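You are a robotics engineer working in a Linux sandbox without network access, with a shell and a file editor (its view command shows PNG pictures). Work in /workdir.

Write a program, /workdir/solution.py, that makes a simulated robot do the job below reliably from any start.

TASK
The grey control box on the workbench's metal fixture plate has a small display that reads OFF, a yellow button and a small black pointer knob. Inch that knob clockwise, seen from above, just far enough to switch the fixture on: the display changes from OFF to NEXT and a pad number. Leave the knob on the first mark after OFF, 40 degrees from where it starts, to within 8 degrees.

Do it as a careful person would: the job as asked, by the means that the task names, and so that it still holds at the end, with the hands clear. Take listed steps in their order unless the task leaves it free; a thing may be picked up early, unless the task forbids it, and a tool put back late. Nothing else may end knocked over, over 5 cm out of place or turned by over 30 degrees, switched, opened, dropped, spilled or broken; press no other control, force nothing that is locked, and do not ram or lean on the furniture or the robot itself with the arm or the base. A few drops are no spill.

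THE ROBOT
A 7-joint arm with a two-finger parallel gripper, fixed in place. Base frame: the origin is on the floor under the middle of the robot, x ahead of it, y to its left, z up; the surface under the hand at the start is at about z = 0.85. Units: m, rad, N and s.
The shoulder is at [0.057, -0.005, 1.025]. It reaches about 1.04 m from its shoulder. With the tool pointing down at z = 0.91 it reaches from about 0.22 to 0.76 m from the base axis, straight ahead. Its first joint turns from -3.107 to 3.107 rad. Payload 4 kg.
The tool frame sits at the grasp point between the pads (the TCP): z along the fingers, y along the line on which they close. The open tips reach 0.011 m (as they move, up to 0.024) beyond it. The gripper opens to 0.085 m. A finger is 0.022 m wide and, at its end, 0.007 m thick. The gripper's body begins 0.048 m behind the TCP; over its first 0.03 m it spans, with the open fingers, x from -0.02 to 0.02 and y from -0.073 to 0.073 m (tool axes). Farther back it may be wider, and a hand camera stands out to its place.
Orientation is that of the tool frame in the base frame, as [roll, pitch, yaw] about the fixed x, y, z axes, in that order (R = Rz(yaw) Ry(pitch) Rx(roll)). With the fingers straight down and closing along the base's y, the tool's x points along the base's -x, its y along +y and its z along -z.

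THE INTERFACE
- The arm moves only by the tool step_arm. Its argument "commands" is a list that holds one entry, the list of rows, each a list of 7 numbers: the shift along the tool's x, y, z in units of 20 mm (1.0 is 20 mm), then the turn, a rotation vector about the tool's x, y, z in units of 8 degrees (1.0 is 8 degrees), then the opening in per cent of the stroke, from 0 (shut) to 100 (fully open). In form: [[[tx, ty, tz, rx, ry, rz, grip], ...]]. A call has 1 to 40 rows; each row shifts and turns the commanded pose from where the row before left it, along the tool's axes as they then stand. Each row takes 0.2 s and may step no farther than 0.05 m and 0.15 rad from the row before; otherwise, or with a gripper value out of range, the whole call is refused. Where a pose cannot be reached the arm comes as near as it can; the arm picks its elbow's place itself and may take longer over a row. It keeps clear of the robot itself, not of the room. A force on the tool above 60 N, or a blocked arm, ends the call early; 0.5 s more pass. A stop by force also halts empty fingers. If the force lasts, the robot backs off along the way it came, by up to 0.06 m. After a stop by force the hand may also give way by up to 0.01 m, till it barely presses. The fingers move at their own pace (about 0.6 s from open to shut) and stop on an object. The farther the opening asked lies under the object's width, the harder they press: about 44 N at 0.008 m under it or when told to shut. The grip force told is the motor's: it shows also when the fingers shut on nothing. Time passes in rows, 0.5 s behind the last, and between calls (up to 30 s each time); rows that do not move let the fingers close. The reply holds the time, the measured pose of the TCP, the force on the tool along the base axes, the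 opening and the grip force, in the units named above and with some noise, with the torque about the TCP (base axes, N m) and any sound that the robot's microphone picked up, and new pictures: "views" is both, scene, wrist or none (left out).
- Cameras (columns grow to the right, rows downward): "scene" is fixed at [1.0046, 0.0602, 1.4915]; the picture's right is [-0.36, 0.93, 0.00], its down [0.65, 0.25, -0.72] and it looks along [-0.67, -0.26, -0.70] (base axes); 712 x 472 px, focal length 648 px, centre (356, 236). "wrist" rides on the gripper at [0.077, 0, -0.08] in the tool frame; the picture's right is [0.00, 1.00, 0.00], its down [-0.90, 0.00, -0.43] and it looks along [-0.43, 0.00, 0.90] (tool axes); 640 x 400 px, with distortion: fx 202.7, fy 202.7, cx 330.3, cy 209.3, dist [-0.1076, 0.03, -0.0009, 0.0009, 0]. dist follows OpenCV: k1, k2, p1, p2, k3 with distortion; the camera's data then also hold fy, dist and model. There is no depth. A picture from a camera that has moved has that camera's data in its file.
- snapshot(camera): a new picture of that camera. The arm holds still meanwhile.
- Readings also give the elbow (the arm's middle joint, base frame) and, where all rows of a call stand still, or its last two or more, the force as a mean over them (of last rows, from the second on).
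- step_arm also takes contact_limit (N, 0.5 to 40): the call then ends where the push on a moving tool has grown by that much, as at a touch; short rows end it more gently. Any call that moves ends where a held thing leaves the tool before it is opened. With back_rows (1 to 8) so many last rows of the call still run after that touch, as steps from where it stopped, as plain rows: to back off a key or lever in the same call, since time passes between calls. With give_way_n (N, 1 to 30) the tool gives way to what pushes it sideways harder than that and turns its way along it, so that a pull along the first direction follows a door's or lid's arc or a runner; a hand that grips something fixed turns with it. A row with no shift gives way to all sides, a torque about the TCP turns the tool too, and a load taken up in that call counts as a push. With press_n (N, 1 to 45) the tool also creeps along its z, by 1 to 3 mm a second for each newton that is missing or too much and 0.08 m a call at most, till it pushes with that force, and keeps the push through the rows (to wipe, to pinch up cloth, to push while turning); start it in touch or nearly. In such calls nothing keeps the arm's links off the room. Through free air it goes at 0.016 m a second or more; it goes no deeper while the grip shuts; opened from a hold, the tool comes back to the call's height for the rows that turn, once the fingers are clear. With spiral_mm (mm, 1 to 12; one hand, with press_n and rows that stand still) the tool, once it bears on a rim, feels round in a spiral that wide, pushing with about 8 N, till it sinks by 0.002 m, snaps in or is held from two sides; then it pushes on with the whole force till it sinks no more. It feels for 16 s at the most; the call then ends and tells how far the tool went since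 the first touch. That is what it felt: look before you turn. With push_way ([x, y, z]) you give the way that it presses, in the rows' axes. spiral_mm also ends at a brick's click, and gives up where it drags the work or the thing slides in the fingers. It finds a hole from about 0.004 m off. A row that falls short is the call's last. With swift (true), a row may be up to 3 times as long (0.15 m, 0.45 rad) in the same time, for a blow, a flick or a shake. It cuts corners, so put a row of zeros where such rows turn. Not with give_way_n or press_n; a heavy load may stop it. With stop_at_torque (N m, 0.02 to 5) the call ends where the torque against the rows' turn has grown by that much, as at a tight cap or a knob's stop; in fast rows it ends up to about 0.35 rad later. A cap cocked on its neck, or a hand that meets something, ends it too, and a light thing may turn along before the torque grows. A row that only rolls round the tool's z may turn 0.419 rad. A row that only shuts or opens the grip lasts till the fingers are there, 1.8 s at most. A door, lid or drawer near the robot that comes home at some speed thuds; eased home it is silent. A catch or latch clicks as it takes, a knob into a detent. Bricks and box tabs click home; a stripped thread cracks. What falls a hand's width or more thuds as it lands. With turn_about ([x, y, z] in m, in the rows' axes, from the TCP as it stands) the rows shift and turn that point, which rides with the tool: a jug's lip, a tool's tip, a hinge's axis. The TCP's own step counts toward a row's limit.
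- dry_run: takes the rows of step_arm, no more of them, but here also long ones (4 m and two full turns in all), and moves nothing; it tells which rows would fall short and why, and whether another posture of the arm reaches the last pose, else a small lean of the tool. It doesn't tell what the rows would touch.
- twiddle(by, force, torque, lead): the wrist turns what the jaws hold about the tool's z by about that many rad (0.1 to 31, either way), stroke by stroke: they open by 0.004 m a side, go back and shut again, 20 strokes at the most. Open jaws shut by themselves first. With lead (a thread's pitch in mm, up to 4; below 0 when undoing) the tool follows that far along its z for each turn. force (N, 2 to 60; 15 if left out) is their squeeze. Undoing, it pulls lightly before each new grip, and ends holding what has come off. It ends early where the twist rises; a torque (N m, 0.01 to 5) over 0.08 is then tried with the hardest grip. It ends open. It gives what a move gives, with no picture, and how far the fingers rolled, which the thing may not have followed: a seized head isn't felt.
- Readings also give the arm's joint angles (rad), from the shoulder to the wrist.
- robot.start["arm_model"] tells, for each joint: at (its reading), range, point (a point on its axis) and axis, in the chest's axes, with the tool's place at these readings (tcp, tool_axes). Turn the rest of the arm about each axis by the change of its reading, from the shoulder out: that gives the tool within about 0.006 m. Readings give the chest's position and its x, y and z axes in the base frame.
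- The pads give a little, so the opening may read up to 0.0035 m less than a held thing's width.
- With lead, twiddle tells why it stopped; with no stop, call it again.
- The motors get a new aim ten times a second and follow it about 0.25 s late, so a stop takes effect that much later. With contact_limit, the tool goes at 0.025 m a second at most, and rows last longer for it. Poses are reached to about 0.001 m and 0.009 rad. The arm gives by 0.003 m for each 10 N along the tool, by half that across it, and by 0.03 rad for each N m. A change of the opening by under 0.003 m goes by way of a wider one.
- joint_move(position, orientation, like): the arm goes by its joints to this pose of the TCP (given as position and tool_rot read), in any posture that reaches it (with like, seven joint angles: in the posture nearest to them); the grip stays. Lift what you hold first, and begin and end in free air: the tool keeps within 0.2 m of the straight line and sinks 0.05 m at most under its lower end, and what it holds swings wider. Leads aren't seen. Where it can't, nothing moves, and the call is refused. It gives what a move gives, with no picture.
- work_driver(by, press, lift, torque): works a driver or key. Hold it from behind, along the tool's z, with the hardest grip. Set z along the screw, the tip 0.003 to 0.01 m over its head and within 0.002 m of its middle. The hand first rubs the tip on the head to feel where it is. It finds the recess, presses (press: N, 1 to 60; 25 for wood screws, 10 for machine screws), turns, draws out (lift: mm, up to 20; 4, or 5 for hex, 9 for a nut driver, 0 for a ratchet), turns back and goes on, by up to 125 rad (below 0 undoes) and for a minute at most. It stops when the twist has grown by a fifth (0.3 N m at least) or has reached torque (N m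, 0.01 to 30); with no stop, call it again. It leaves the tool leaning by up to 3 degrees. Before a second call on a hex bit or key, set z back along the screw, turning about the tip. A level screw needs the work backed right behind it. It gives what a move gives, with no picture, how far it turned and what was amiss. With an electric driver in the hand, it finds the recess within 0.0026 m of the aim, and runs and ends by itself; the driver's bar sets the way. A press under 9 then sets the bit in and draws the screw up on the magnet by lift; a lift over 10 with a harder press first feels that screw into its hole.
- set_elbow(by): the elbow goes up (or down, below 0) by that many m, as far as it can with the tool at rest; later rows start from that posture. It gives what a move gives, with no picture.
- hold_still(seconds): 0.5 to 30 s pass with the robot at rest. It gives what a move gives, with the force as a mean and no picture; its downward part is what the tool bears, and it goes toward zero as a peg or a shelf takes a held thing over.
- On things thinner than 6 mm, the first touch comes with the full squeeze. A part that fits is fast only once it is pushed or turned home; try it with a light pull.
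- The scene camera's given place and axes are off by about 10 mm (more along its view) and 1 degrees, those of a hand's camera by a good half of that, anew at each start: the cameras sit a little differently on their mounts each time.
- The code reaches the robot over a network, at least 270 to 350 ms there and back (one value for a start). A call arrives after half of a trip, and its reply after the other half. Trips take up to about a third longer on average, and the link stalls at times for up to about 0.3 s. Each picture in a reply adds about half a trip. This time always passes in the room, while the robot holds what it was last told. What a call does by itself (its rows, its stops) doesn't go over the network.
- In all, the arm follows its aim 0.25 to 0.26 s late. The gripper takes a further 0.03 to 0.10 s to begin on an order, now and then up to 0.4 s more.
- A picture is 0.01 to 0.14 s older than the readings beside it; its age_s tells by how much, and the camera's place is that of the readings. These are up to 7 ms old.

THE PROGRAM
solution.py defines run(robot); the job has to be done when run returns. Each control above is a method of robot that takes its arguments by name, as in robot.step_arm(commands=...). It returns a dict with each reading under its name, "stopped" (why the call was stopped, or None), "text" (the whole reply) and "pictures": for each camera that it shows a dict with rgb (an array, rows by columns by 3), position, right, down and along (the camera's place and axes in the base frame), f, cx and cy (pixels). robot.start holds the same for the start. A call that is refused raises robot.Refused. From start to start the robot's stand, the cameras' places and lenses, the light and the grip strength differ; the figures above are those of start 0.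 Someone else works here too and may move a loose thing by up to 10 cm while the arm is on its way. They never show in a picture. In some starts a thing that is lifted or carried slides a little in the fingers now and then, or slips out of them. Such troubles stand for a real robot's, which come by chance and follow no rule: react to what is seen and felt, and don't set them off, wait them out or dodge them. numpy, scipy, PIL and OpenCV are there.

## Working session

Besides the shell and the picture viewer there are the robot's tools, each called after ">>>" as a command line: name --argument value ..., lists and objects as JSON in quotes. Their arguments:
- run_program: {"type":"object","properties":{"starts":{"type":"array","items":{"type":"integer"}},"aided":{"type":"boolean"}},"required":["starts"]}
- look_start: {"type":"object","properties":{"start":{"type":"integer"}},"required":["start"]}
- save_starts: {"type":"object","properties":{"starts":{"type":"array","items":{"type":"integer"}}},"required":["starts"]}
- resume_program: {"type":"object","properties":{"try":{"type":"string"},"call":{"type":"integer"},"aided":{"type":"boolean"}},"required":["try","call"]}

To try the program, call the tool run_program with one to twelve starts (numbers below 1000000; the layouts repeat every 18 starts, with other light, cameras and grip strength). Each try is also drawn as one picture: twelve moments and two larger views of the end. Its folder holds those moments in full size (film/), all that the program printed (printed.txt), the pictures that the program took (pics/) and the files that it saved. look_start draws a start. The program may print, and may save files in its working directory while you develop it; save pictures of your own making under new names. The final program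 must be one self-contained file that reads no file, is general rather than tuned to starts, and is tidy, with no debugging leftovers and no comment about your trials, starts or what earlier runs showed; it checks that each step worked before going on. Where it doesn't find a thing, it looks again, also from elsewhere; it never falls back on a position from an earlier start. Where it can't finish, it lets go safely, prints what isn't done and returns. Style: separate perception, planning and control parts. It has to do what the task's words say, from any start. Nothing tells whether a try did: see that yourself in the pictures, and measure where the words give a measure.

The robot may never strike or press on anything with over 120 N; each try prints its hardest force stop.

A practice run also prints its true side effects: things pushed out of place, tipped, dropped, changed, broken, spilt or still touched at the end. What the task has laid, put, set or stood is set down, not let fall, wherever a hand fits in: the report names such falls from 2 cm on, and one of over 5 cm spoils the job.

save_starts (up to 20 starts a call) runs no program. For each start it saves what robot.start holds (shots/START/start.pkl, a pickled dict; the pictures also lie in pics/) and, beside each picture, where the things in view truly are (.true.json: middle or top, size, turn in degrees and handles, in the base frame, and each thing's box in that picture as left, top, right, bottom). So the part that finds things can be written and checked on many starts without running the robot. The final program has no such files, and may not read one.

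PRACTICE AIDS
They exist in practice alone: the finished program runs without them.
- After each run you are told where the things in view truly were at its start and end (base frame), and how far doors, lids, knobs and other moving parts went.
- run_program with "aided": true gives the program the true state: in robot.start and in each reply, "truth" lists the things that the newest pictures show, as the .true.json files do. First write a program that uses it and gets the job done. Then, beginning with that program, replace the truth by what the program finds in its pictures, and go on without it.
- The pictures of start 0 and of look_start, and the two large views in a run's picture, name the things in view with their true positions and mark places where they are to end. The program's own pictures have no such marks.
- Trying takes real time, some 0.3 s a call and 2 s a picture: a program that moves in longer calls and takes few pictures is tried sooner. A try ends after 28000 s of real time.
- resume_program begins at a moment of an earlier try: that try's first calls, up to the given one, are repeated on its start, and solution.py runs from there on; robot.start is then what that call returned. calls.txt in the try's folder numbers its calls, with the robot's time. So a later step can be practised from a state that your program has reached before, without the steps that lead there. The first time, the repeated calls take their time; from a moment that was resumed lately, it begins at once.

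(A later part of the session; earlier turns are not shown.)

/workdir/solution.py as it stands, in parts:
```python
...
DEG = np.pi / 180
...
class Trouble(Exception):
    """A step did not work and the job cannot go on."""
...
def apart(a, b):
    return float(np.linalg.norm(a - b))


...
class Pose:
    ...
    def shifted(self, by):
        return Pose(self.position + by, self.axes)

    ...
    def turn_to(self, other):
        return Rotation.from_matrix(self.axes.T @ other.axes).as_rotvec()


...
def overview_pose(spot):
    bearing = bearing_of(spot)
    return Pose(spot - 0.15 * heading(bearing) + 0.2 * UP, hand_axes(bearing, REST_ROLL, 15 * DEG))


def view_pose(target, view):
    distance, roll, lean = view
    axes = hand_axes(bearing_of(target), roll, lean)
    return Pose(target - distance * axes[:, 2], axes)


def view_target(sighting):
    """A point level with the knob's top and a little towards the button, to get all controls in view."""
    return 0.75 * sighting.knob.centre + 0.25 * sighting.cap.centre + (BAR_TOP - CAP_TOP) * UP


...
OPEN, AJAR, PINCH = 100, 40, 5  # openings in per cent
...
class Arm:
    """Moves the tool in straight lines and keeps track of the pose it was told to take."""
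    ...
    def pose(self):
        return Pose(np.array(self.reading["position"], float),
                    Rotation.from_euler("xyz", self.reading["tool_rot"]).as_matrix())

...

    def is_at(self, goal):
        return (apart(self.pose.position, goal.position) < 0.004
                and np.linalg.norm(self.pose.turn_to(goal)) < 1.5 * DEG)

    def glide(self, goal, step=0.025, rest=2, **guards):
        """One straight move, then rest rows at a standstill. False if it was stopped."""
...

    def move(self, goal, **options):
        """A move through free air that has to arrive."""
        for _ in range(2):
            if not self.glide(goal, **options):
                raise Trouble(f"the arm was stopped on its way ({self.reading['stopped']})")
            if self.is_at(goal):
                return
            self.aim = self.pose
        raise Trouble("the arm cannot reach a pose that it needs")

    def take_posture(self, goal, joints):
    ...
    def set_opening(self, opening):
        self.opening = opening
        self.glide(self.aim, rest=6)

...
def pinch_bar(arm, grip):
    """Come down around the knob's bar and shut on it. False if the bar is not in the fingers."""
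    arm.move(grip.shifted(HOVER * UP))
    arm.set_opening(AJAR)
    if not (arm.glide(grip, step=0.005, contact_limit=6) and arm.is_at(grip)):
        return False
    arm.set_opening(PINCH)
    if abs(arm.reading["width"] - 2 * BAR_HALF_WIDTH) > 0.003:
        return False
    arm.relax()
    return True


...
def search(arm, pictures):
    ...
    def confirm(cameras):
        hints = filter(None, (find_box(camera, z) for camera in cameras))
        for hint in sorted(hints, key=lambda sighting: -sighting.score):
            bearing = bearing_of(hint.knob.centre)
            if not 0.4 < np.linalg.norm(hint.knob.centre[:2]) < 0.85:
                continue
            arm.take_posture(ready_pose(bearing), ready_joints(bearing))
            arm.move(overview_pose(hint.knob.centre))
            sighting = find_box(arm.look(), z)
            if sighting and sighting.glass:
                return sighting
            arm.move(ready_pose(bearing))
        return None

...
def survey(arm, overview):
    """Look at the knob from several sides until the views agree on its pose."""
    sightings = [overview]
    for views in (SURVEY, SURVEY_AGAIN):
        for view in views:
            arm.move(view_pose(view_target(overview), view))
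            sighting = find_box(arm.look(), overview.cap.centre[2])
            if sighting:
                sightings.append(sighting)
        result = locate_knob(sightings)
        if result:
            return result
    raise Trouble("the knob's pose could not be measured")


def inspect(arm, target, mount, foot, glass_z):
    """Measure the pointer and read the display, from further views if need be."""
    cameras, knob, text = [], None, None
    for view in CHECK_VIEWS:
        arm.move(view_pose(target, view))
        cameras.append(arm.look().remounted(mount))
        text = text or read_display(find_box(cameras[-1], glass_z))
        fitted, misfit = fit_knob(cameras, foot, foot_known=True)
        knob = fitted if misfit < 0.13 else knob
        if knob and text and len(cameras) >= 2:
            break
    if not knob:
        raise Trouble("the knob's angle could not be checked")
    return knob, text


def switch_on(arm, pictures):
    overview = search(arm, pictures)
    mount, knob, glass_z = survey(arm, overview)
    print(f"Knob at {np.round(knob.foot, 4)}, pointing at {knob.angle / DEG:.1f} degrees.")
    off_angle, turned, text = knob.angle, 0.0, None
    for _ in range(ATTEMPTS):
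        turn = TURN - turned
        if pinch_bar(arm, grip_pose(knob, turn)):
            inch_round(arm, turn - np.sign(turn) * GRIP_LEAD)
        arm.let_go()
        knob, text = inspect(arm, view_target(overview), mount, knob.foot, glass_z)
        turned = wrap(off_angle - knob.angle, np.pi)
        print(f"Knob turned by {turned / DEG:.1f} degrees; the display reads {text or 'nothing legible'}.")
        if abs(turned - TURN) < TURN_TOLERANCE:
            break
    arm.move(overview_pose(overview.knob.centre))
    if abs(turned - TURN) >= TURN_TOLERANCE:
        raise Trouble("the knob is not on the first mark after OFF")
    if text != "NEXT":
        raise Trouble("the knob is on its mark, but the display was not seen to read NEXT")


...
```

>>> run_program --starts '[21,23,25,34]'

```text
start 21: the program ran to its end; ended at 68 s after 31 calls; force stops 0; side effects: none; picture: runs/005_start21/film.png
truly, at the start (base frame, m): path selector middle [0.705, -0.085, 0.919], turned to 0.0 degrees (shut 0.0, open 120.0); fixture key middle [0.637, 0.11, 0.941], turned -3.0 degrees; path clear button middle [0.69, -0.138, 0.916], slid to -0.0 (shut 0.0, open 0.004); touch pad five middle [0.685, 0.01, 0.911], slid to -0.0 (shut 0.0, open 0.005)
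truly, at the end (base frame, m): path selector middle [0.705, -0.085, 0.919], turned to 39.0 degrees (shut 0.0, open 120.0); path clear button middle [0.69, -0.138, 0.916], slid to -0.0 (shut 0.0, open 0.004); touch pad five middle [0.685, 0.01, 0.911], slid to -0.0 (shut 0.0, open 0.005); fixture key middle [0.637, 0.11, 0.941], turned -3.0 degrees; plain spare fixture key middle [0.621, 0.111, 0.909], turned to 0.0 degrees (shut 0.0, open 80.0); touch pad six middle [0.805, -0.01, 0.991], slid to -0.0 (shut 0.0, open 0.005); touch pad three middle [0.735, 0.11, 0.961], slid to -0.0 (shut 0.0, open 0.005); touch pad four middle [0.85, 0.07, 1.071], slid to -0.0 (shut 0.0, open 0.005); touch pad one middle [0.695, 0.21, 0.921], slid to -0.0 (shut 0.0, open 0.005); touch pad two middle [0.835, 0.2, 1.021], slid to -0.0 (shut 0.0, open 0.005); parts pallet middle [0.725, -0.35, 0.865], turned -90.0 degrees; dull sleeve middle [0.88, -0.27, 0.881], turned -90.0 degrees
truly, parts that move: path selector turns from 0 (shut) to 120 (open) degrees: 0 at the start, 0 to 39 on the way, 39 at the end; path clear button slides from 0 (shut) to 4 (open) mm: -0 at the start, -0 to -0 on the way, -0 at the end; touch pad five slides from 0 (shut) to 5 (open) mm: -0 at the start, -0 to -0 on the way, -0 at the end; touch pad three slides from 0 (shut) to 5 (open) mm: -0 at the start, -0 to -0 on the way, -0 at the end; touch pad six slides from 0 (shut) to 5 (open) mm: -0 at the start, -0 to -0 on the way, -0 at the end; touch pad one slides from 0 (shut) to 5 (open) mm: -0 at the start, -0 to -0 on the way, -0 at the end; touch pad four slides from 0 (shut) to 5 (open) mm: -0 at the start, -0 to -0 on the way, -0 at the end; plain spare fixture key turns from 0 (shut) to 80 (open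) degrees: 0 at the start, 0 to 0 on the way, 0 at the end
Knob at [ 0.7052 -0.0852  0.9113], pointing at 60.8 degrees.
Knob turned by 38.6 degrees; the display reads NEXT.
Done: the fixture is on and the hand is clear.

start 23: the program ran to its end; ended at 81 s after 31 calls; force stops 0; side effects: none; picture: runs/005_start23/film.png
truly, at the start (base frame, m): path selector middle [0.655, -0.085, 0.919], turned to 0.0 degrees (shut 0.0, open 120.0); fixture key middle [0.587, 0.11, 0.941], turned -3.0 degrees; plain spare fixture key middle [0.571, 0.111, 0.909], turned to 0.0 degrees (shut 0.0, open 80.0); fixture key switch middle [0.601, 0.11, 0.941], turned to 90.0 degrees (shut 0.0, open 90.0); touch pad one middle [0.645, 0.21, 0.921], slid to -0.0 (shut 0.0, open 0.005); touch pad three middle [0.685, 0.11, 0.961], slid to -0.0 (shut 0.0, open 0.005); touch pad five middle [0.635, 0.01, 0.911], slid to -0.0 (shut 0.0, open 0.005); teach pointer middle [0.65, 0.347, 0.926], turned -90.0 degrees
truly, at the end (base frame, m): path selector middle [0.655, -0.085, 0.919], turned to 39.5 degrees (shut 0.0, open 120.0); path clear button middle [0.64, -0.138, 0.916], slid to -0.0 (shut 0.0, open 0.004); touch pad five middle [0.635, 0.01, 0.911], slid to -0.0 (shut 0.0, open 0.005); fixture key middle [0.587, 0.11, 0.941], turned -3.0 degrees; fixture key switch middle [0.601, 0.11, 0.941], turned to 90.0 degrees (shut 0.0, open 90.0); touch pad six middle [0.755, -0.01, 0.991], slid to -0.0 (shut 0.0, open 0.005); plain spare fixture key middle [0.571, 0.111, 0.909], turned to 0.0 degrees (shut 0.0, open 80.0); touch pad three middle [0.685, 0.11, 0.961], slid to -0.0 (shut 0.0, open 0.005); touch pad four middle [0.8, 0.07, 1.071],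 slid to -0.0 (shut 0.0, open 0.005); touch pad one middle [0.645, 0.21, 0.921], slid to -0.0 (shut 0.0, open 0.005); touch pad two middle [0.785, 0.2, 1.021], slid to -0.0 (shut 0.0, open 0.005); parts pallet middle [0.675, -0.35, 0.865], turned -90.0 degrees; dull sleeve middle [0.83, -0.27, 0.881], turned -90.0 degrees
truly, parts that move: path selector turns from 0 (shut) to 120 (open) degrees: 0 at the start, 0 to 39.5 on the way, 39.5 at the end; plain spare fixture key turns from 0 (shut) to 80 (open) degrees: 0 at the start, 0 to 0 on the way, 0 at the end; fixture key switch turns from 0 (shut) to 90 (open) degrees: 90 at the start, 90 to 90 on the way, 90 at the end; touch pad one slides from 0 (shut) to 5 (open) mm: -0 at the start, -0 to -0 on the way, -0 at the end; touch pad three slides from 0 (shut) to 5 (open) mm: -0 at the start, -0 to -0 on the way, -0 at the end; touch pad five slides from 0 (shut) to 5 (open) mm: -0 at the start, -0 to -0 on the way, -0 at the end; path clear button slides from 0 (shut) to 4 (open) mm: -0 at the start, -0 to -0 on the way, -0 at the end; touch pad six slides from 0 (shut) to 5 (open) mm: -0 at the start, -0 to -0 on the way, -0 at the end
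Knob at [ 0.6543 -0.0851  0.9114], pointing at 60.4 degrees.
Knob turned by 39.9 degrees; the display reads NEXT.
Done: the fixture is on and the hand is clear.

start 25: the program ran to its end; ended at 66 s after 31 calls; force stops 0; side effects: none; picture: runs/005_start25/film.png
truly, at the start (base frame, m): path selector middle [0.655, -0.135, 0.919], turned to 0.0 degrees (shut 0.0, open 120.0); touch pad five middle [0.635, -0.04, 0.911], slid to -0.0 (shut 0.0, open 0.005); path clear button middle [0.64, -0.188, 0.916], slid to -0.0 (shut 0.0, open 0.004); touch pad three middle [0.685, 0.06, 0.961], slid to -0.0 (shut 0.0, open 0.005); touch pad six middle [0.755, -0.06, 0.991], slid to -0.0 (shut 0.0, open 0.005)
truly, at the end (base frame, m): path selector middle [0.655, -0.135, 0.919], turned to 39.7 degrees (shut 0.0, open 120.0); touch pad five middle [0.635, -0.04, 0.911], slid to -0.0 (shut 0.0, open 0.005); fixture key middle [0.587, 0.06, 0.941], turned -3.0 degrees; path clear button middle [0.64, -0.188, 0.916], slid to -0.0 (shut 0.0, open 0.004); fixture key switch middle [0.601, 0.06, 0.941], turned to 90.0 degrees (shut 0.0, open 90.0); plain spare fixture key middle [0.571, 0.061, 0.909], turned to 0.0 degrees (shut 0.0, open 80.0); touch pad six middle [0.755, -0.06, 0.991], slid to -0.0 (shut 0.0, open 0.005); touch pad three middle [0.685, 0.06, 0.961], slid to -0.0 (shut 0.0, open 0.005); touch pad four middle [0.8, 0.02, 1.071], slid to -0.0 (shut 0.0, open 0.005); touch pad one middle [0.645, 0.16, 0.921], slid to -0.0 (shut 0.0, open 0.005); touch pad two middle [0.785, 0.15, 1.021], slid to -0.0 (shut 0.0, open 0.005); parts pallet middle [0.675, -0.4, 0.865], turned -90.0 degrees; dull sleeve middle [0.83, -0.32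, 0.881], turned -90.0 degrees
truly, parts that move: path selector turns from 0 (shut) to 120 (open) degrees: 0 at the start, 0 to 39.7 on the way, 39.7 at the end; touch pad five slides from 0 (shut) to 5 (open) mm: -0 at the start, -0 to -0 on the way, -0 at the end; path clear button slides from 0 (shut) to 4 (open) mm: -0 at the start, -0 to -0 on the way, -0 at the end; touch pad three slides from 0 (shut) to 5 (open) mm: -0 at the start, -0 to -0 on the way, -0 at the end; touch pad six slides from 0 (shut) to 5 (open) mm: -0 at the start, -0 to -0 on the way, -0 at the end; touch pad four slides from 0 (shut) to 5 (open) mm: -0 at the start, -0 to -0 on the way, -0 at the end; left bench drawer slides from 0 (shut) to 400 (open) mm: 0 at the start, 0 to 0 on the way, 0 at the end; fixture key switch turns from 0 (shut) to 90 (open) degrees: 90 at the start, 90 to 90 on the way, 90 at the end
Knob at [ 0.6554 -0.1343  0.9115], pointing at 59.8 degrees.
Knob turned by 39.8 degrees; the display reads NEXT.
Done: the fixture is on and the hand is clear.

start 34: the program ran to its end; ended at 83 s after 32 calls; force stops 0; side effects: none; picture: runs/005_start34/film.png
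truly, at the start (base frame, m): path selector middle [0.655, -0.085, 0.919], turned to 0.0 degrees (shut 0.0, open 120.0); fixture key middle [0.587, 0.11, 0.941], turned -3.0 degrees; plain spare fixture key middle [0.571, 0.111, 0.909], turned to 0.0 degrees (shut 0.0, open 80.0); touch pad one middle [0.645, 0.21, 0.921], slid to -0.0 (shut 0.0, open 0.005); teach pointer middle [0.65, 0.347, 0.926], turned -90.0 degrees; touch pad three middle [0.685, 0.11, 0.961], slid to -0.0 (shut 0.0, open 0.005); pointer stand middle [0.65, 0.35, 0.88], turned -90.0 degrees; touch pad two middle [0.785, 0.2, 1.021], slid to -0.0 (shut 0.0, open 0.005); touch pad five middle [0.635, 0.01, 0.911], slid to -0.0 (shut 0.0, open 0.005); touch pad four middle [0.8, 0.07, 1.071], slid to -0.0 (shut 0.0, open 0.005)
truly, at the end (base frame, m): path selector middle [0.655, -0.085, 0.919], turned to 39.4 degrees (shut 0.0, open 120.0); path clear button middle [0.64, -0.138, 0.916], slid to -0.0 (shut 0.0, open 0.004); touch pad five middle [0.635, 0.01, 0.911], slid to -0.0 (shut 0.0, open 0.005); fixture key middle [0.587, 0.11, 0.941], turned -3.0 degrees; fixture key switch middle [0.601, 0.11, 0.941], turned to 90.0 degrees (shut 0.0, open 90.0); plain spare fixture key middle [0.571, 0.111, 0.909], turned to 0.0 degrees (shut 0.0, open 80.0); touch pad six middle [0.755, -0.01, 0.991], slid to -0.0 (shut 0.0, open 0.005); touch pad three middle [0.685, 0.11, 0.961], slid to -0.0 (shut 0.0, open 0.005); touch pad four middle [0.8, 0.07, 1.071], slid to -0.0 (shut 0.0, open 0.005); touch pad two middle [0.785, 0.2, 1.021], slid to -0.0 (shut 0.0, open 0.005); parts pallet middle [0.675, -0.35, 0.865], turned -90.0 degrees; dull sleeve middle [0.83, -0.27, 0.881], turned -90.0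 degrees
truly, parts that move: path selector turns from 0 (shut) to 120 (open) degrees: 0 at the start, 0 to 39.4 on the way, 39.4 at the end; plain spare fixture key turns from 0 (shut) to 80 (open) degrees: 0 at the start, 0 to 0 on the way, 0 at the end; touch pad one slides from 0 (shut) to 5 (open) mm: -0 at the start, -0 to -0 on the way, -0 at the end; touch pad three slides from 0 (shut) to 5 (open) mm: -0 at the start, -0 to -0 on the way, -0 at the end; touch pad two slides from 0 (shut) to 5 (open) mm: -0 at the start, -0 to -0 on the way, -0 at the end; touch pad five slides from 0 (shut) to 5 (open) mm: -0 at the start, -0 to -0 on the way, -0 at the end; touch pad four slides from 0 (shut) to 5 (open) mm: -0 at the start, -0 to -0 on the way, -0 at the end; path clear button slides from 0 (shut) to 4 (open) mm: -0 at the start, -0 to -0 on the way, -0 at the end
Knob at [ 0.6548 -0.0849  0.9112], pointing at 60.4 degrees.
Knob turned by 38.9 degrees; the display reads NEXT.
Done: the fixture is on and the hand is clear.
```

View /workdir/runs/005_start23/film.png

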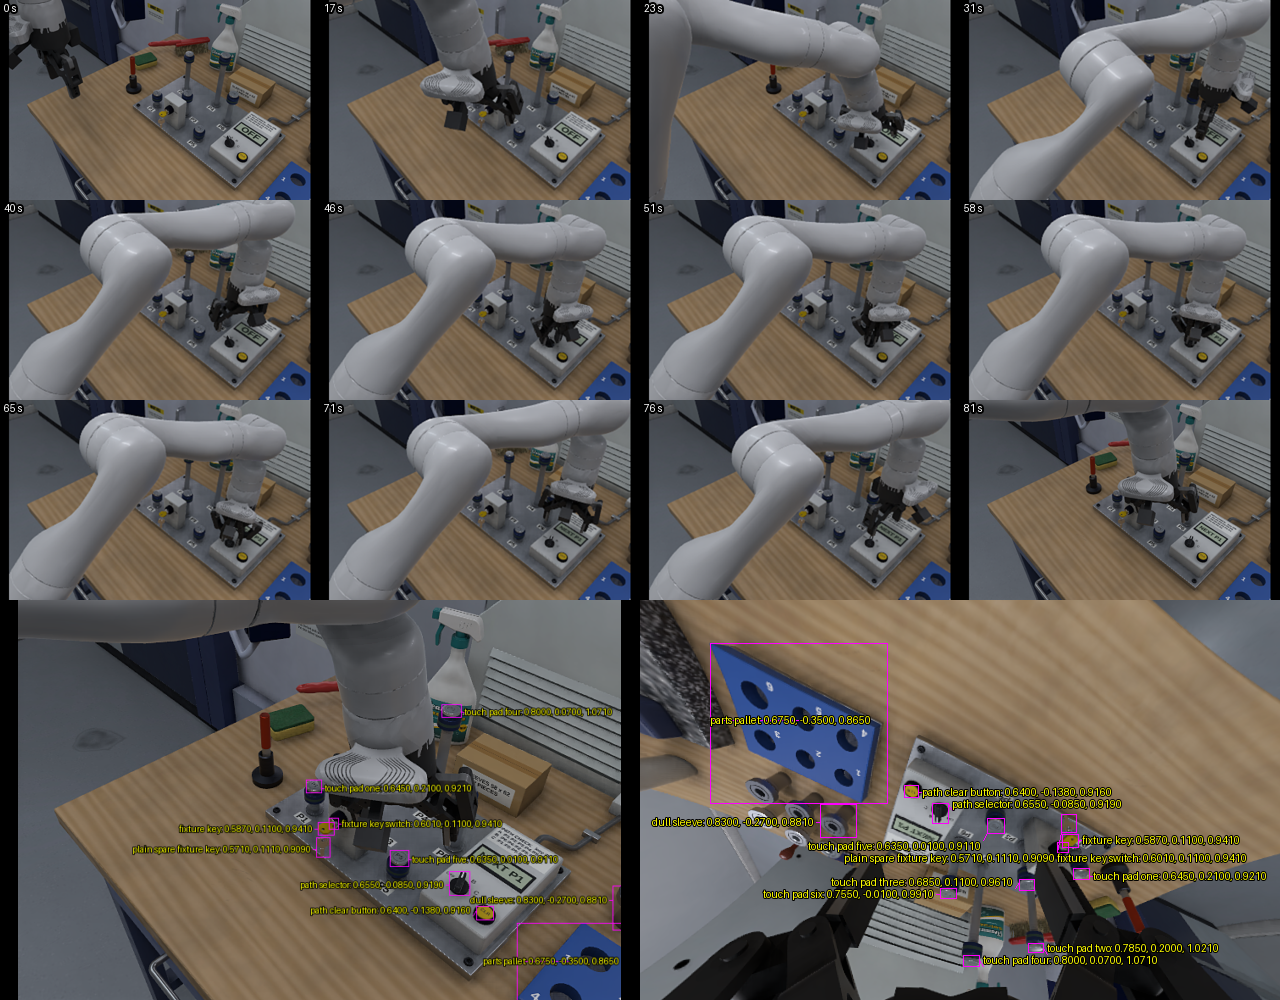

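```bash
cd /workdir; cut -c1-200 runs/005_start34/calls.txt; ls runs/005_start34/film runs/005_start34/pics
```

```text
1 16.2 s joint_move
2 18.3 s step_arm
3 18.6 s snapshot
4 22.1 s step_arm
5 22.5 s snapshot
6 25.3 s step_arm
7 25.7 s snapshot
8 30.7 s step_arm
9 31.0 s snapshot
10 35.6 s step_arm
11 36.0 s snapshot
12 40.2 s step_arm
13 42.6 s step_arm
14 45.9 s step_arm
15 48.5 s step_arm
16 50.1 s step_arm
17 51.8 s step_arm
18 53.5 s step_arm
19 55.1 s step_arm
20 56.8 s step_arm
21 58.4 s step_arm
22 60.1 s step_arm
23 61.8 s step_arm
24 64.2 s step_arm
25 67.1 s step_arm
26 69.4 s step_arm
27 71.9 s step_arm
28 73.4 s step_arm
29 73.8 s snapshot
30 78.1 s step_arm
31 78.4 s snapshot
32 82.7 s step_arm
runs/005_start34/film:
00_0s.png
01_16s.png
02_22s.png
03_31s.png
04_36s.png
05_43s.png
06_55s.png
07_62s.png
08_67s.png
09_74s.png
10_83s.png
11_83s.png

runs/005_start34/pics:
000_scene.json
000_scene.png
000_wrist.json
000_wrist.png
004_wrist.json
004_wrist.png
007_wrist.json
007_wrist.png
009_wrist.json
009_wrist.png
012_wrist.json
012_wrist.png
014_wrist.json
014_wrist.png
039_wrist.json
039_wrist.png
041_wrist.json
041_wrist.png
```

```bash
cd /workdir; python3 - <<'E'
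s=open('solution.py').read()
def rep(a,b):
    global s
    assert s.count(a)==1,a
    s=s.replace(a,b)
rep('''    def is_at(self, goal):
        return (apart(self.pose.position, goal.position) < 0.004
                and np.linalg.norm(self.pose.turn_to(goal)) < 1.5 * DEG)
''','''    def is_at(self, goal, distance=0.004, angle=1.5 * DEG):
        return (apart(self.pose.position, goal.position) < distance
                and np.linalg.norm(self.pose.turn_to(goal)) < angle)
''')
rep('''    def move(self, goal, **options):
        """A move through free air that has to arrive."""
        for _ in range(2):
            if not self.glide(goal, **options):
                raise Trouble(f"the arm was stopped on its way ({self.reading['stopped']})")
            if self.is_at(goal):
                return
            self.aim = self.pose
        raise Trouble("the arm cannot reach a pose that it needs")
''','''    def approach(self, goal, **options):
        """Go through free air as near to a pose as the arm gets. True if it arrived."""
        if not self.glide(goal, **options):
            raise Trouble(f"the arm was stopped on its way ({self.reading['stopped']})")
        if self.is_at(goal):
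            return True
        self.aim = self.pose
        return False

    def move(self, goal, **options):
        """A move through free air that has to arrive."""
        if not any(self.approach(goal, **options) for _ in range(2)):
            raise Trouble("the arm cannot reach a pose that it needs")
''')
rep('''    arm.set_opening(AJAR)
    if not (arm.glide(grip''','''    arm.set_opening(AJAR)
    if not arm.is_at(arm.aim, 0.0015, 0.7 * DEG):
        arm.aim = arm.pose
    if not (arm.glide(grip''')
rep("arm.move(view_pose(view_target(overview), view))","arm.approach(view_pose(view_target(overview), view))")
rep("arm.move(view_pose(target, view))","arm.approach(view_pose(target, view))")
rep("arm.move(overview_pose(hint.knob.centre))","arm.approach(overview_pose(hint.knob.centre))")
rep("arm.move(overview_pose(overview.knob.centre))","arm.approach(overview_pose(overview.knob.centre))")
open('solution.py','w').write(s)
E
cp solution.py dev/main.py
cat >> solution.py <<'E'

_run=run
def run(robot):
    g=globals()
    K=[t for t in robot.start['truth'] if t['name']=='path selector'][0]['pivot']
    layout=0 if K[0]>0.68 else 1 if K[1]<-0.1 else 2
    o_inch,o_loc,o_search,o_grip,o_relax=inch_round,locate_knob,search,grip_pose,Arm.relax
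    n={'inch':0,'loc':0,'grip':0}
    def relax(self):
        print('   before relax',self.force,self.reading['wrist_torque'],self.reading['width'],self.reading['gripper_force'],[l for l in self.reading['text'].split('\n') if 'heard' in l]); o_relax(self)
    Arm.relax=relax
    if layout==0:
        print('TEST: no hints, second survey, undershoot')
        g['search']=lambda arm,p:o_search(arm,{})
        def loc(s):
            n['loc']+=1; print('sightings',len(s),[x.glass is not None for x in s]); return None if n['loc']==1 else o_loc(s)
        g['locate_knob']=loc
        def inch(arm,t):
            n['inch']+=1; o_inch(arm,t-(15*DEG if n['inch']==1 else 0))
        g['inch_round']=inch
    elif layout==1:
        print('TEST: grip 3 mm off, overshoot')
        def gp(k,t):
            n['grip']+=1; return o_grip(k,t).shifted(np.array([0.003,-0.001,0]) if n['grip']==1 else 0)
        g['grip_pose']=gp
        def inch(arm,t):
            n['inch']+=1; o_inch(arm,t+(12*DEG if n['inch']==1 else 0))
        g['inch_round']=inch
    else:
        print('TEST: first grip too high, then trouble while holding')
        def gp(k,t):
            n['grip']+=1; return o_grip(k,t).shifted(np.array([0,0,0.02]) if n['grip']==1 else 0)
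        g['grip_pose']=gp
        def inch(arm,t):
            o_inch(arm,8*DEG); raise Trouble('forced test fault')
        g['inch_round']=inch
    _run(robot)
E
```

```text
(no output)
```

>>> run_program --starts '[6,4,11]' --aided true

```text
start 6: the program ran to its end; ended at 125 s after 53 calls; force stops 0; side effects: none; picture: runs/006_start6/film.png
truly, at the start (base frame, m): path selector middle [0.705, -0.085, 0.919], turned to 0.0 degrees (shut 0.0, open 120.0); fixture key middle [0.637, 0.11, 0.941], turned -3.0 degrees; fixture key switch middle [0.651, 0.11, 0.941], turned to 90.0 degrees (shut 0.0, open 90.0); plain spare fixture key middle [0.621, 0.111, 0.909], turned to 0.0 degrees (shut 0.0, open 80.0); touch pad five middle [0.685, 0.01, 0.911], slid to -0.0 (shut 0.0, open 0.005); touch pad three middle [0.735, 0.11, 0.961], slid to -0.0 (shut 0.0, open 0.005); touch pad one middle [0.695, 0.21, 0.921], slid to -0.0 (shut 0.0, open 0.005); path clear button middle [0.69, -0.138, 0.916], slid to -0.0 (shut 0.0, open 0.004); touch pad six middle [0.805, -0.01, 0.991], slid to -0.0 (shut 0.0, open 0.005); touch pad four middle [0.85, 0.07, 1.071], slid to -0.0 (shut 0.0, open 0.005); touch pad two middle [0.835, 0.2, 1.021], slid to -0.0 (shut 0.0, open 0.005)
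truly, at the end (base frame, m): path selector middle [0.705, -0.085, 0.919], turned to 39.8 degrees (shut 0.0, open 120.0); path clear button middle [0.69, -0.138, 0.916], slid to -0.0 (shut 0.0, open 0.004); touch pad five middle [0.685, 0.01, 0.911], slid to -0.0 (shut 0.0, open 0.005); fixture key middle [0.637, 0.11, 0.941], turned -3.0 degrees; fixture key switch middle [0.651, 0.11, 0.941], turned to 90.0 degrees (shut 0.0, open 90.0); plain spare fixture key middle [0.621, 0.111, 0.909], turned to 0.0 degrees (shut 0.0, open 80.0); touch pad six middle [0.805, -0.01, 0.991], slid to -0.0 (shut 0.0, open 0.005); touch pad three middle [0.735, 0.11, 0.961], slid to -0.0 (shut 0.0, open 0.005); touch pad four middle [0.85, 0.07, 1.071], slid to -0.0 (shut 0.0, open 0.005); touch pad one middle [0.695, 0.21, 0.921], slid to -0.0 (shut 0.0, open 0.005); touch pad two middle [0.835, 0.2, 1.021], slid to -0.0 (shut 0.0, open 0.005); parts pallet middle [0.725, -0.35, 0.865], turned -90.0 degrees; dull sleeve middle [0.88, -0.27, 0.881], turned -90.0 degrees
truly, parts that move: path selector turns from 0 (shut) to 120 (open) degrees: 0 at the start, 0 to 39.8 on the way, 39.8 at the end; fixture key switch turns from 0 (shut) to 90 (open) degrees: 90 at the start, 90 to 90 on the way, 90 at the end; plain spare fixture key turns from 0 (shut) to 80 (open) degrees: 0 at the start, 0 to 0 on the way, 0 at the end; touch pad five slides from 0 (shut) to 5 (open) mm: -0 at the start, -0 to -0 on the way, -0 at the end; touch pad three slides from 0 (shut) to 5 (open) mm: -0 at the start, -0 to -0 on the way, -0 at the end; touch pad one slides from 0 (shut) to 5 (open) mm: -0 at the start, -0 to -0 on the way, -0 at the end; path clear button slides from 0 (shut) to 4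 (open) mm: -0 at the start, -0 to -0 on the way, -0 at the end; touch pad six slides from 0 (shut) to 5 (open) mm: -0 at the start, -0 to -0 on the way, -0 at the end
TEST: no hints, second survey, undershoot
sightings 5 [True, True, True, True, True]
sightings 9 [True, True, True, True, True, True, True, True, True]
Knob at [ 0.7053 -0.0846  0.9119], pointing at 60.3 degrees.
   before relax [ 1.65 -1.25 -0.12] [0.08, 0.01, 0.0] 0.009 19.6 []
   before relax [ 1.92 -2.32  0.02] [0.03, -0.02, 0.03] 0.009 19.4 []
   before relax [-0.01 -0.63 -0.05] [0.03, -0.03, -0.02] 0.009 19.5 []
   before relax [-0.28  0.43  0.17] [0.0, -0.05, -0.03] 0.009 19.7 []
   before relax [-0.07 -0.13 -0.03] [-0.03, -0.06, 0.01] 0.009 19.9 []
   before relax [-0.22 -0.25  0.01] [-0.07, -0.06, 0.04] 0.009 19.7 []
Knob turned by 25.0 degrees; the display reads NEXT.
   before relax [-0.08  0.13 -0.15] [0.1, -0.06, 0.01] 0.0088 19.6 []
   before relax [ 0.11 -0.11  0.19] [0.08, 0.01, 0.01] 0.0088 19.4 []
   before relax [ 0.   -0.3   0.33] [0.06, 0.02, -0.06] 0.0088 19.1 []
   before relax [0.04 0.33 0.12] [0.08, -0.05, -0.01] 0.0088 20.1 ['heard: click']
Knob turned by 40.2 degrees; the display reads NEXT.
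Done: the fixture is on and the hand is clear.

start 4: the program ran to its end; ended at 105 s after 50 calls; force stops 0; side effects: none; picture: runs/006_start4/film.png
truly, at the start (base frame, m): path selector middle [0.655, -0.135, 0.919], turned to 0.0 degrees (shut 0.0, open 120.0); path clear button middle [0.64, -0.188, 0.916], slid to -0.0 (shut 0.0, open 0.004); parts pallet middle [0.675, -0.4, 0.865], turned -90.0 degrees; touch pad five middle [0.635, -0.04, 0.911], slid to -0.0 (shut 0.0, open 0.005); fixture key middle [0.587, 0.06, 0.941], turned -3.0 degrees
truly, at the end (base frame, m): path selector middle [0.655, -0.135, 0.919], turned to 39.0 degrees (shut 0.0, open 120.0); touch pad five middle [0.635, -0.04, 0.911], slid to -0.0 (shut 0.0, open 0.005); fixture key middle [0.587, 0.06, 0.941], turned -3.0 degrees; path clear button middle [0.64, -0.188, 0.916], slid to -0.0 (shut 0.0, open 0.004); fixture key switch middle [0.601, 0.06, 0.941], turned to 90.0 degrees (shut 0.0, open 90.0); plain spare fixture key middle [0.571, 0.061, 0.909], turned to 0.0 degrees (shut 0.0, open 80.0); touch pad six middle [0.755, -0.06, 0.991], slid to -0.0 (shut 0.0, open 0.005); touch pad three middle [0.685, 0.06, 0.961], slid to -0.0 (shut 0.0, open 0.005); touch pad four middle [0.8, 0.02, 1.071], slid to -0.0 (shut 0.0, open 0.005); touch pad one middle [0.645, 0.16, 0.921], slid to -0.0 (shut 0.0, open 0.005); touch pad two middle [0.785, 0.15, 1.021], slid to -0.0 (shut 0.0, open 0.005); parts pallet middle [0.675, -0.4, 0.865], turned -90.0 degrees; dull sleeve middle [0.83, -0.32, 0.881], turned -90.0 degrees
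truly, parts that move: path selector turns from 0 (shut) to 120 (open) degrees: 0 at the start, 0 to 50.9 on the way, 39 at the end; path clear button slides from 0 (shut) to 4 (open) mm: -0 at the start, -0 to -0 on the way, -0 at the end; touch pad five slides from 0 (shut) to 5 (open) mm: -0 at the start, -0 to -0 on the way, -0 at the end; fixture key switch turns from 0 (shut) to 90 (open) degrees: 90 at the start, 90 to 90 on the way, 90 at the end; plain spare fixture key turns from 0 (shut) to 80 (open) degrees: 0 at the start, 0 to 0 on the way, 0 at the end; touch pad three slides from 0 (shut) to 5 (open) mm: -0 at the start, -0 to -0 on the way, -0 at the end; touch pad six slides from 0 (shut) to 5 (open) mm: -0 at the start, -0 to -0 on the way, -0 at the end; touch pad four slides from 0 (shut) to 5 (open) mm: -0 at the start, -0 to -0 on the way, -0 at the end
TEST: grip 3 mm off, overshoot
Knob at [ 0.6549 -0.1344  0.9112], pointing at 60.9 degrees.
   before relax [-6.1   2.04  1.46] [0.08, 0.0, 0.05] 0.0086 25.1 []
   before relax [-2.43  1.47  1.51] [0.04, 0.08, 0.05] 0.0086 25.1 []
   before relax [0.11 2.75 0.3 ] [-0.1, -0.1, -0.02] 0.0086 24.9 []
   before relax [-1.13  2.36  0.48] [-0.07, -0.05, 0.01] 0.0086 25.7 []
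   before relax [-1.47  3.13  0.5 ] [0.08, 0.01, 0.03] 0.0086 25.3 []
   before relax [-0.07  0.73  0.2 ] [-0.03, -0.05, 0.01] 0.0086 25.5 []
   before relax [ 0.02  0.41 -0.06] [-0.05, 0.03, -0.02] 0.0086 24.7 []
   before relax [ 0.27 -0.44  0.41] [-0.13, 0.01, -0.04] 0.0086 25.1 []
   before relax [ 0.07 -0.46  0.08] [-0.15, 0.05, 0.0] 0.0086 25.6 []
   before relax [ 2.11 -1.57 -0.09] [0.04, 0.11, -0.03] 0.0086 25.2 ['heard: click']
   before relax [ 2.23 -2.44  0.13] [0.06, 0.01, 0.05] 0.0086 25.3 []
   before relax [ 2.16 -2.17 -0.31] [0.03, 0.06, -0.01] 0.0086 25.0 []
Knob turned by 51.0 degrees; the display reads NEXT.
   before relax [ 1.32 -1.4   0.1 ] [-0.01, 0.0, 0.02] 0.009 25.0 []
   before relax [ 1.58 -2.29  0.45] [-0.02, -0.03, 0.01] 0.009 24.3 []
   before relax [ 2.01 -1.97  0.35] [0.0, -0.09, -0.02] 0.009 24.5 ['heard: click']
Knob turned by 39.0 degrees; the display reads NEXT.
Done: the fixture is on and the hand is clear.

start 11: the program ran to its end; ended at 87 s after 32 calls; force stops 0; side effects: none; picture: runs/006_start11/film.png
truly, at the start (base frame, m): path selector middle [0.655, -0.085, 0.919], turned to 0.0 degrees (shut 0.0, open 120.0); fixture key middle [0.587, 0.11, 0.941], turned -3.0 degrees; fixture key switch middle [0.601, 0.11, 0.941], turned to 90.0 degrees (shut 0.0, open 90.0); plain spare fixture key middle [0.571, 0.111, 0.909], turned to 0.0 degrees (shut 0.0, open 80.0); teach pointer middle [0.65, 0.347, 0.926], turned -90.0 degrees; touch pad one middle [0.645, 0.21, 0.921], slid to -0.0 (shut 0.0, open 0.005); pointer stand middle [0.65, 0.35, 0.88], turned -90.0 degrees; touch pad three middle [0.685, 0.11, 0.961], slid to -0.0 (shut 0.0, open 0.005)
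truly, at the end (base frame, m): path selector middle [0.655, -0.085, 0.919], turned to 8.0 degrees (shut 0.0, open 120.0); path clear button middle [0.64, -0.138, 0.916], slid to -0.0 (shut 0.0, open 0.004); touch pad five middle [0.635, 0.01, 0.911], slid to -0.0 (shut 0.0, open 0.005); touch pad six middle [0.755, -0.01, 0.991], slid to -0.0 (shut 0.0, open 0.005); touch pad three middle [0.685, 0.11, 0.961], slid to -0.0 (shut 0.0, open 0.005); fixture key switch middle [0.601, 0.11, 0.941], turned to 90.0 degrees (shut 0.0, open 90.0); fixture key middle [0.587, 0.11, 0.941], turned -3.0 degrees; fixture key ring middle [0.571, 0.11, 0.93], turned to 88.7 degrees (shut 0.0, open 360.0); touch pad four middle [0.8, 0.07, 1.071], slid to -0.0 (shut 0.0, open 0.005); plain spare fixture key middle [0.571, 0.111, 0.909], turned to 0.0 degrees (shut 0.0, open 80.0); dull sleeve middle [0.83, -0.27, 0.881], turned -90.0 degrees; parts pallet middle [0.675, -0.35, 0.865], turned -90.0 degrees; parts carton middle [0.95, 0.035, 0.885], turned -87.0 degrees; dull sleeve middle [0.84, -0.35, 0.881], turned -90.0 degrees; polished sleeve middle [0.93, -0.28, 0.881], turned -90.0 degrees; dull sleeve middle [0.825, -0.43, 0.881], turned -90.0 degrees
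truly, parts that move: path selector turns from 0 (shut) to 120 (open) degrees: 0 at the start, 0 to 8 on the way, 8 at the end; fixture key switch turns from 0 (shut) to 90 (open) degrees: 90 at the start, 90 to 90 on the way, 90 at the end; plain spare fixture key turns from 0 (shut) to 80 (open) degrees: 0 at the start, 0 to 0 on the way, 0 at the end; touch pad one slides from 0 (shut) to 5 (open) mm: -0 at the start, -0 to -0 on the way, -0 at the end; touch pad three slides from 0 (shut) to 5 (open) mm: -0 at the start, -0 to -0 on the way, -0 at the end; touch pad five slides from 0 (shut) to 5 (open) mm: -0 at the start, -0 to -0 on the way, -0 at the end; path clear button slides from 0 (shut) to 4 (open) mm: -0 at the start, -0 to -0 on the way, -0 at the end; touch pad six slides from 0 (shut) to 5 (open) mm: -0 at the start, -0 to -0 on the way, -0 at the end
TEST: first grip too high, then trouble while holding
Knob at [ 0.6548 -0.0846  0.9115], pointing at 60.7 degrees.
Knob turned by -1.0 degrees; the display reads OFF.
   before relax [ 2.17 -0.71 -0.09] [0.0, -0.01, -0.02] 0.0088 18.5 []
   before relax [ 3.06 -0.56  0.1 ] [-0.01, 0.02, 0.01] 0.0088 17.7 []
   before relax [ 3.22 -0.97 -0.01] [0.03, -0.01, 0.04] 0.0088 19.0 []
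Not done: forced test fault.
```

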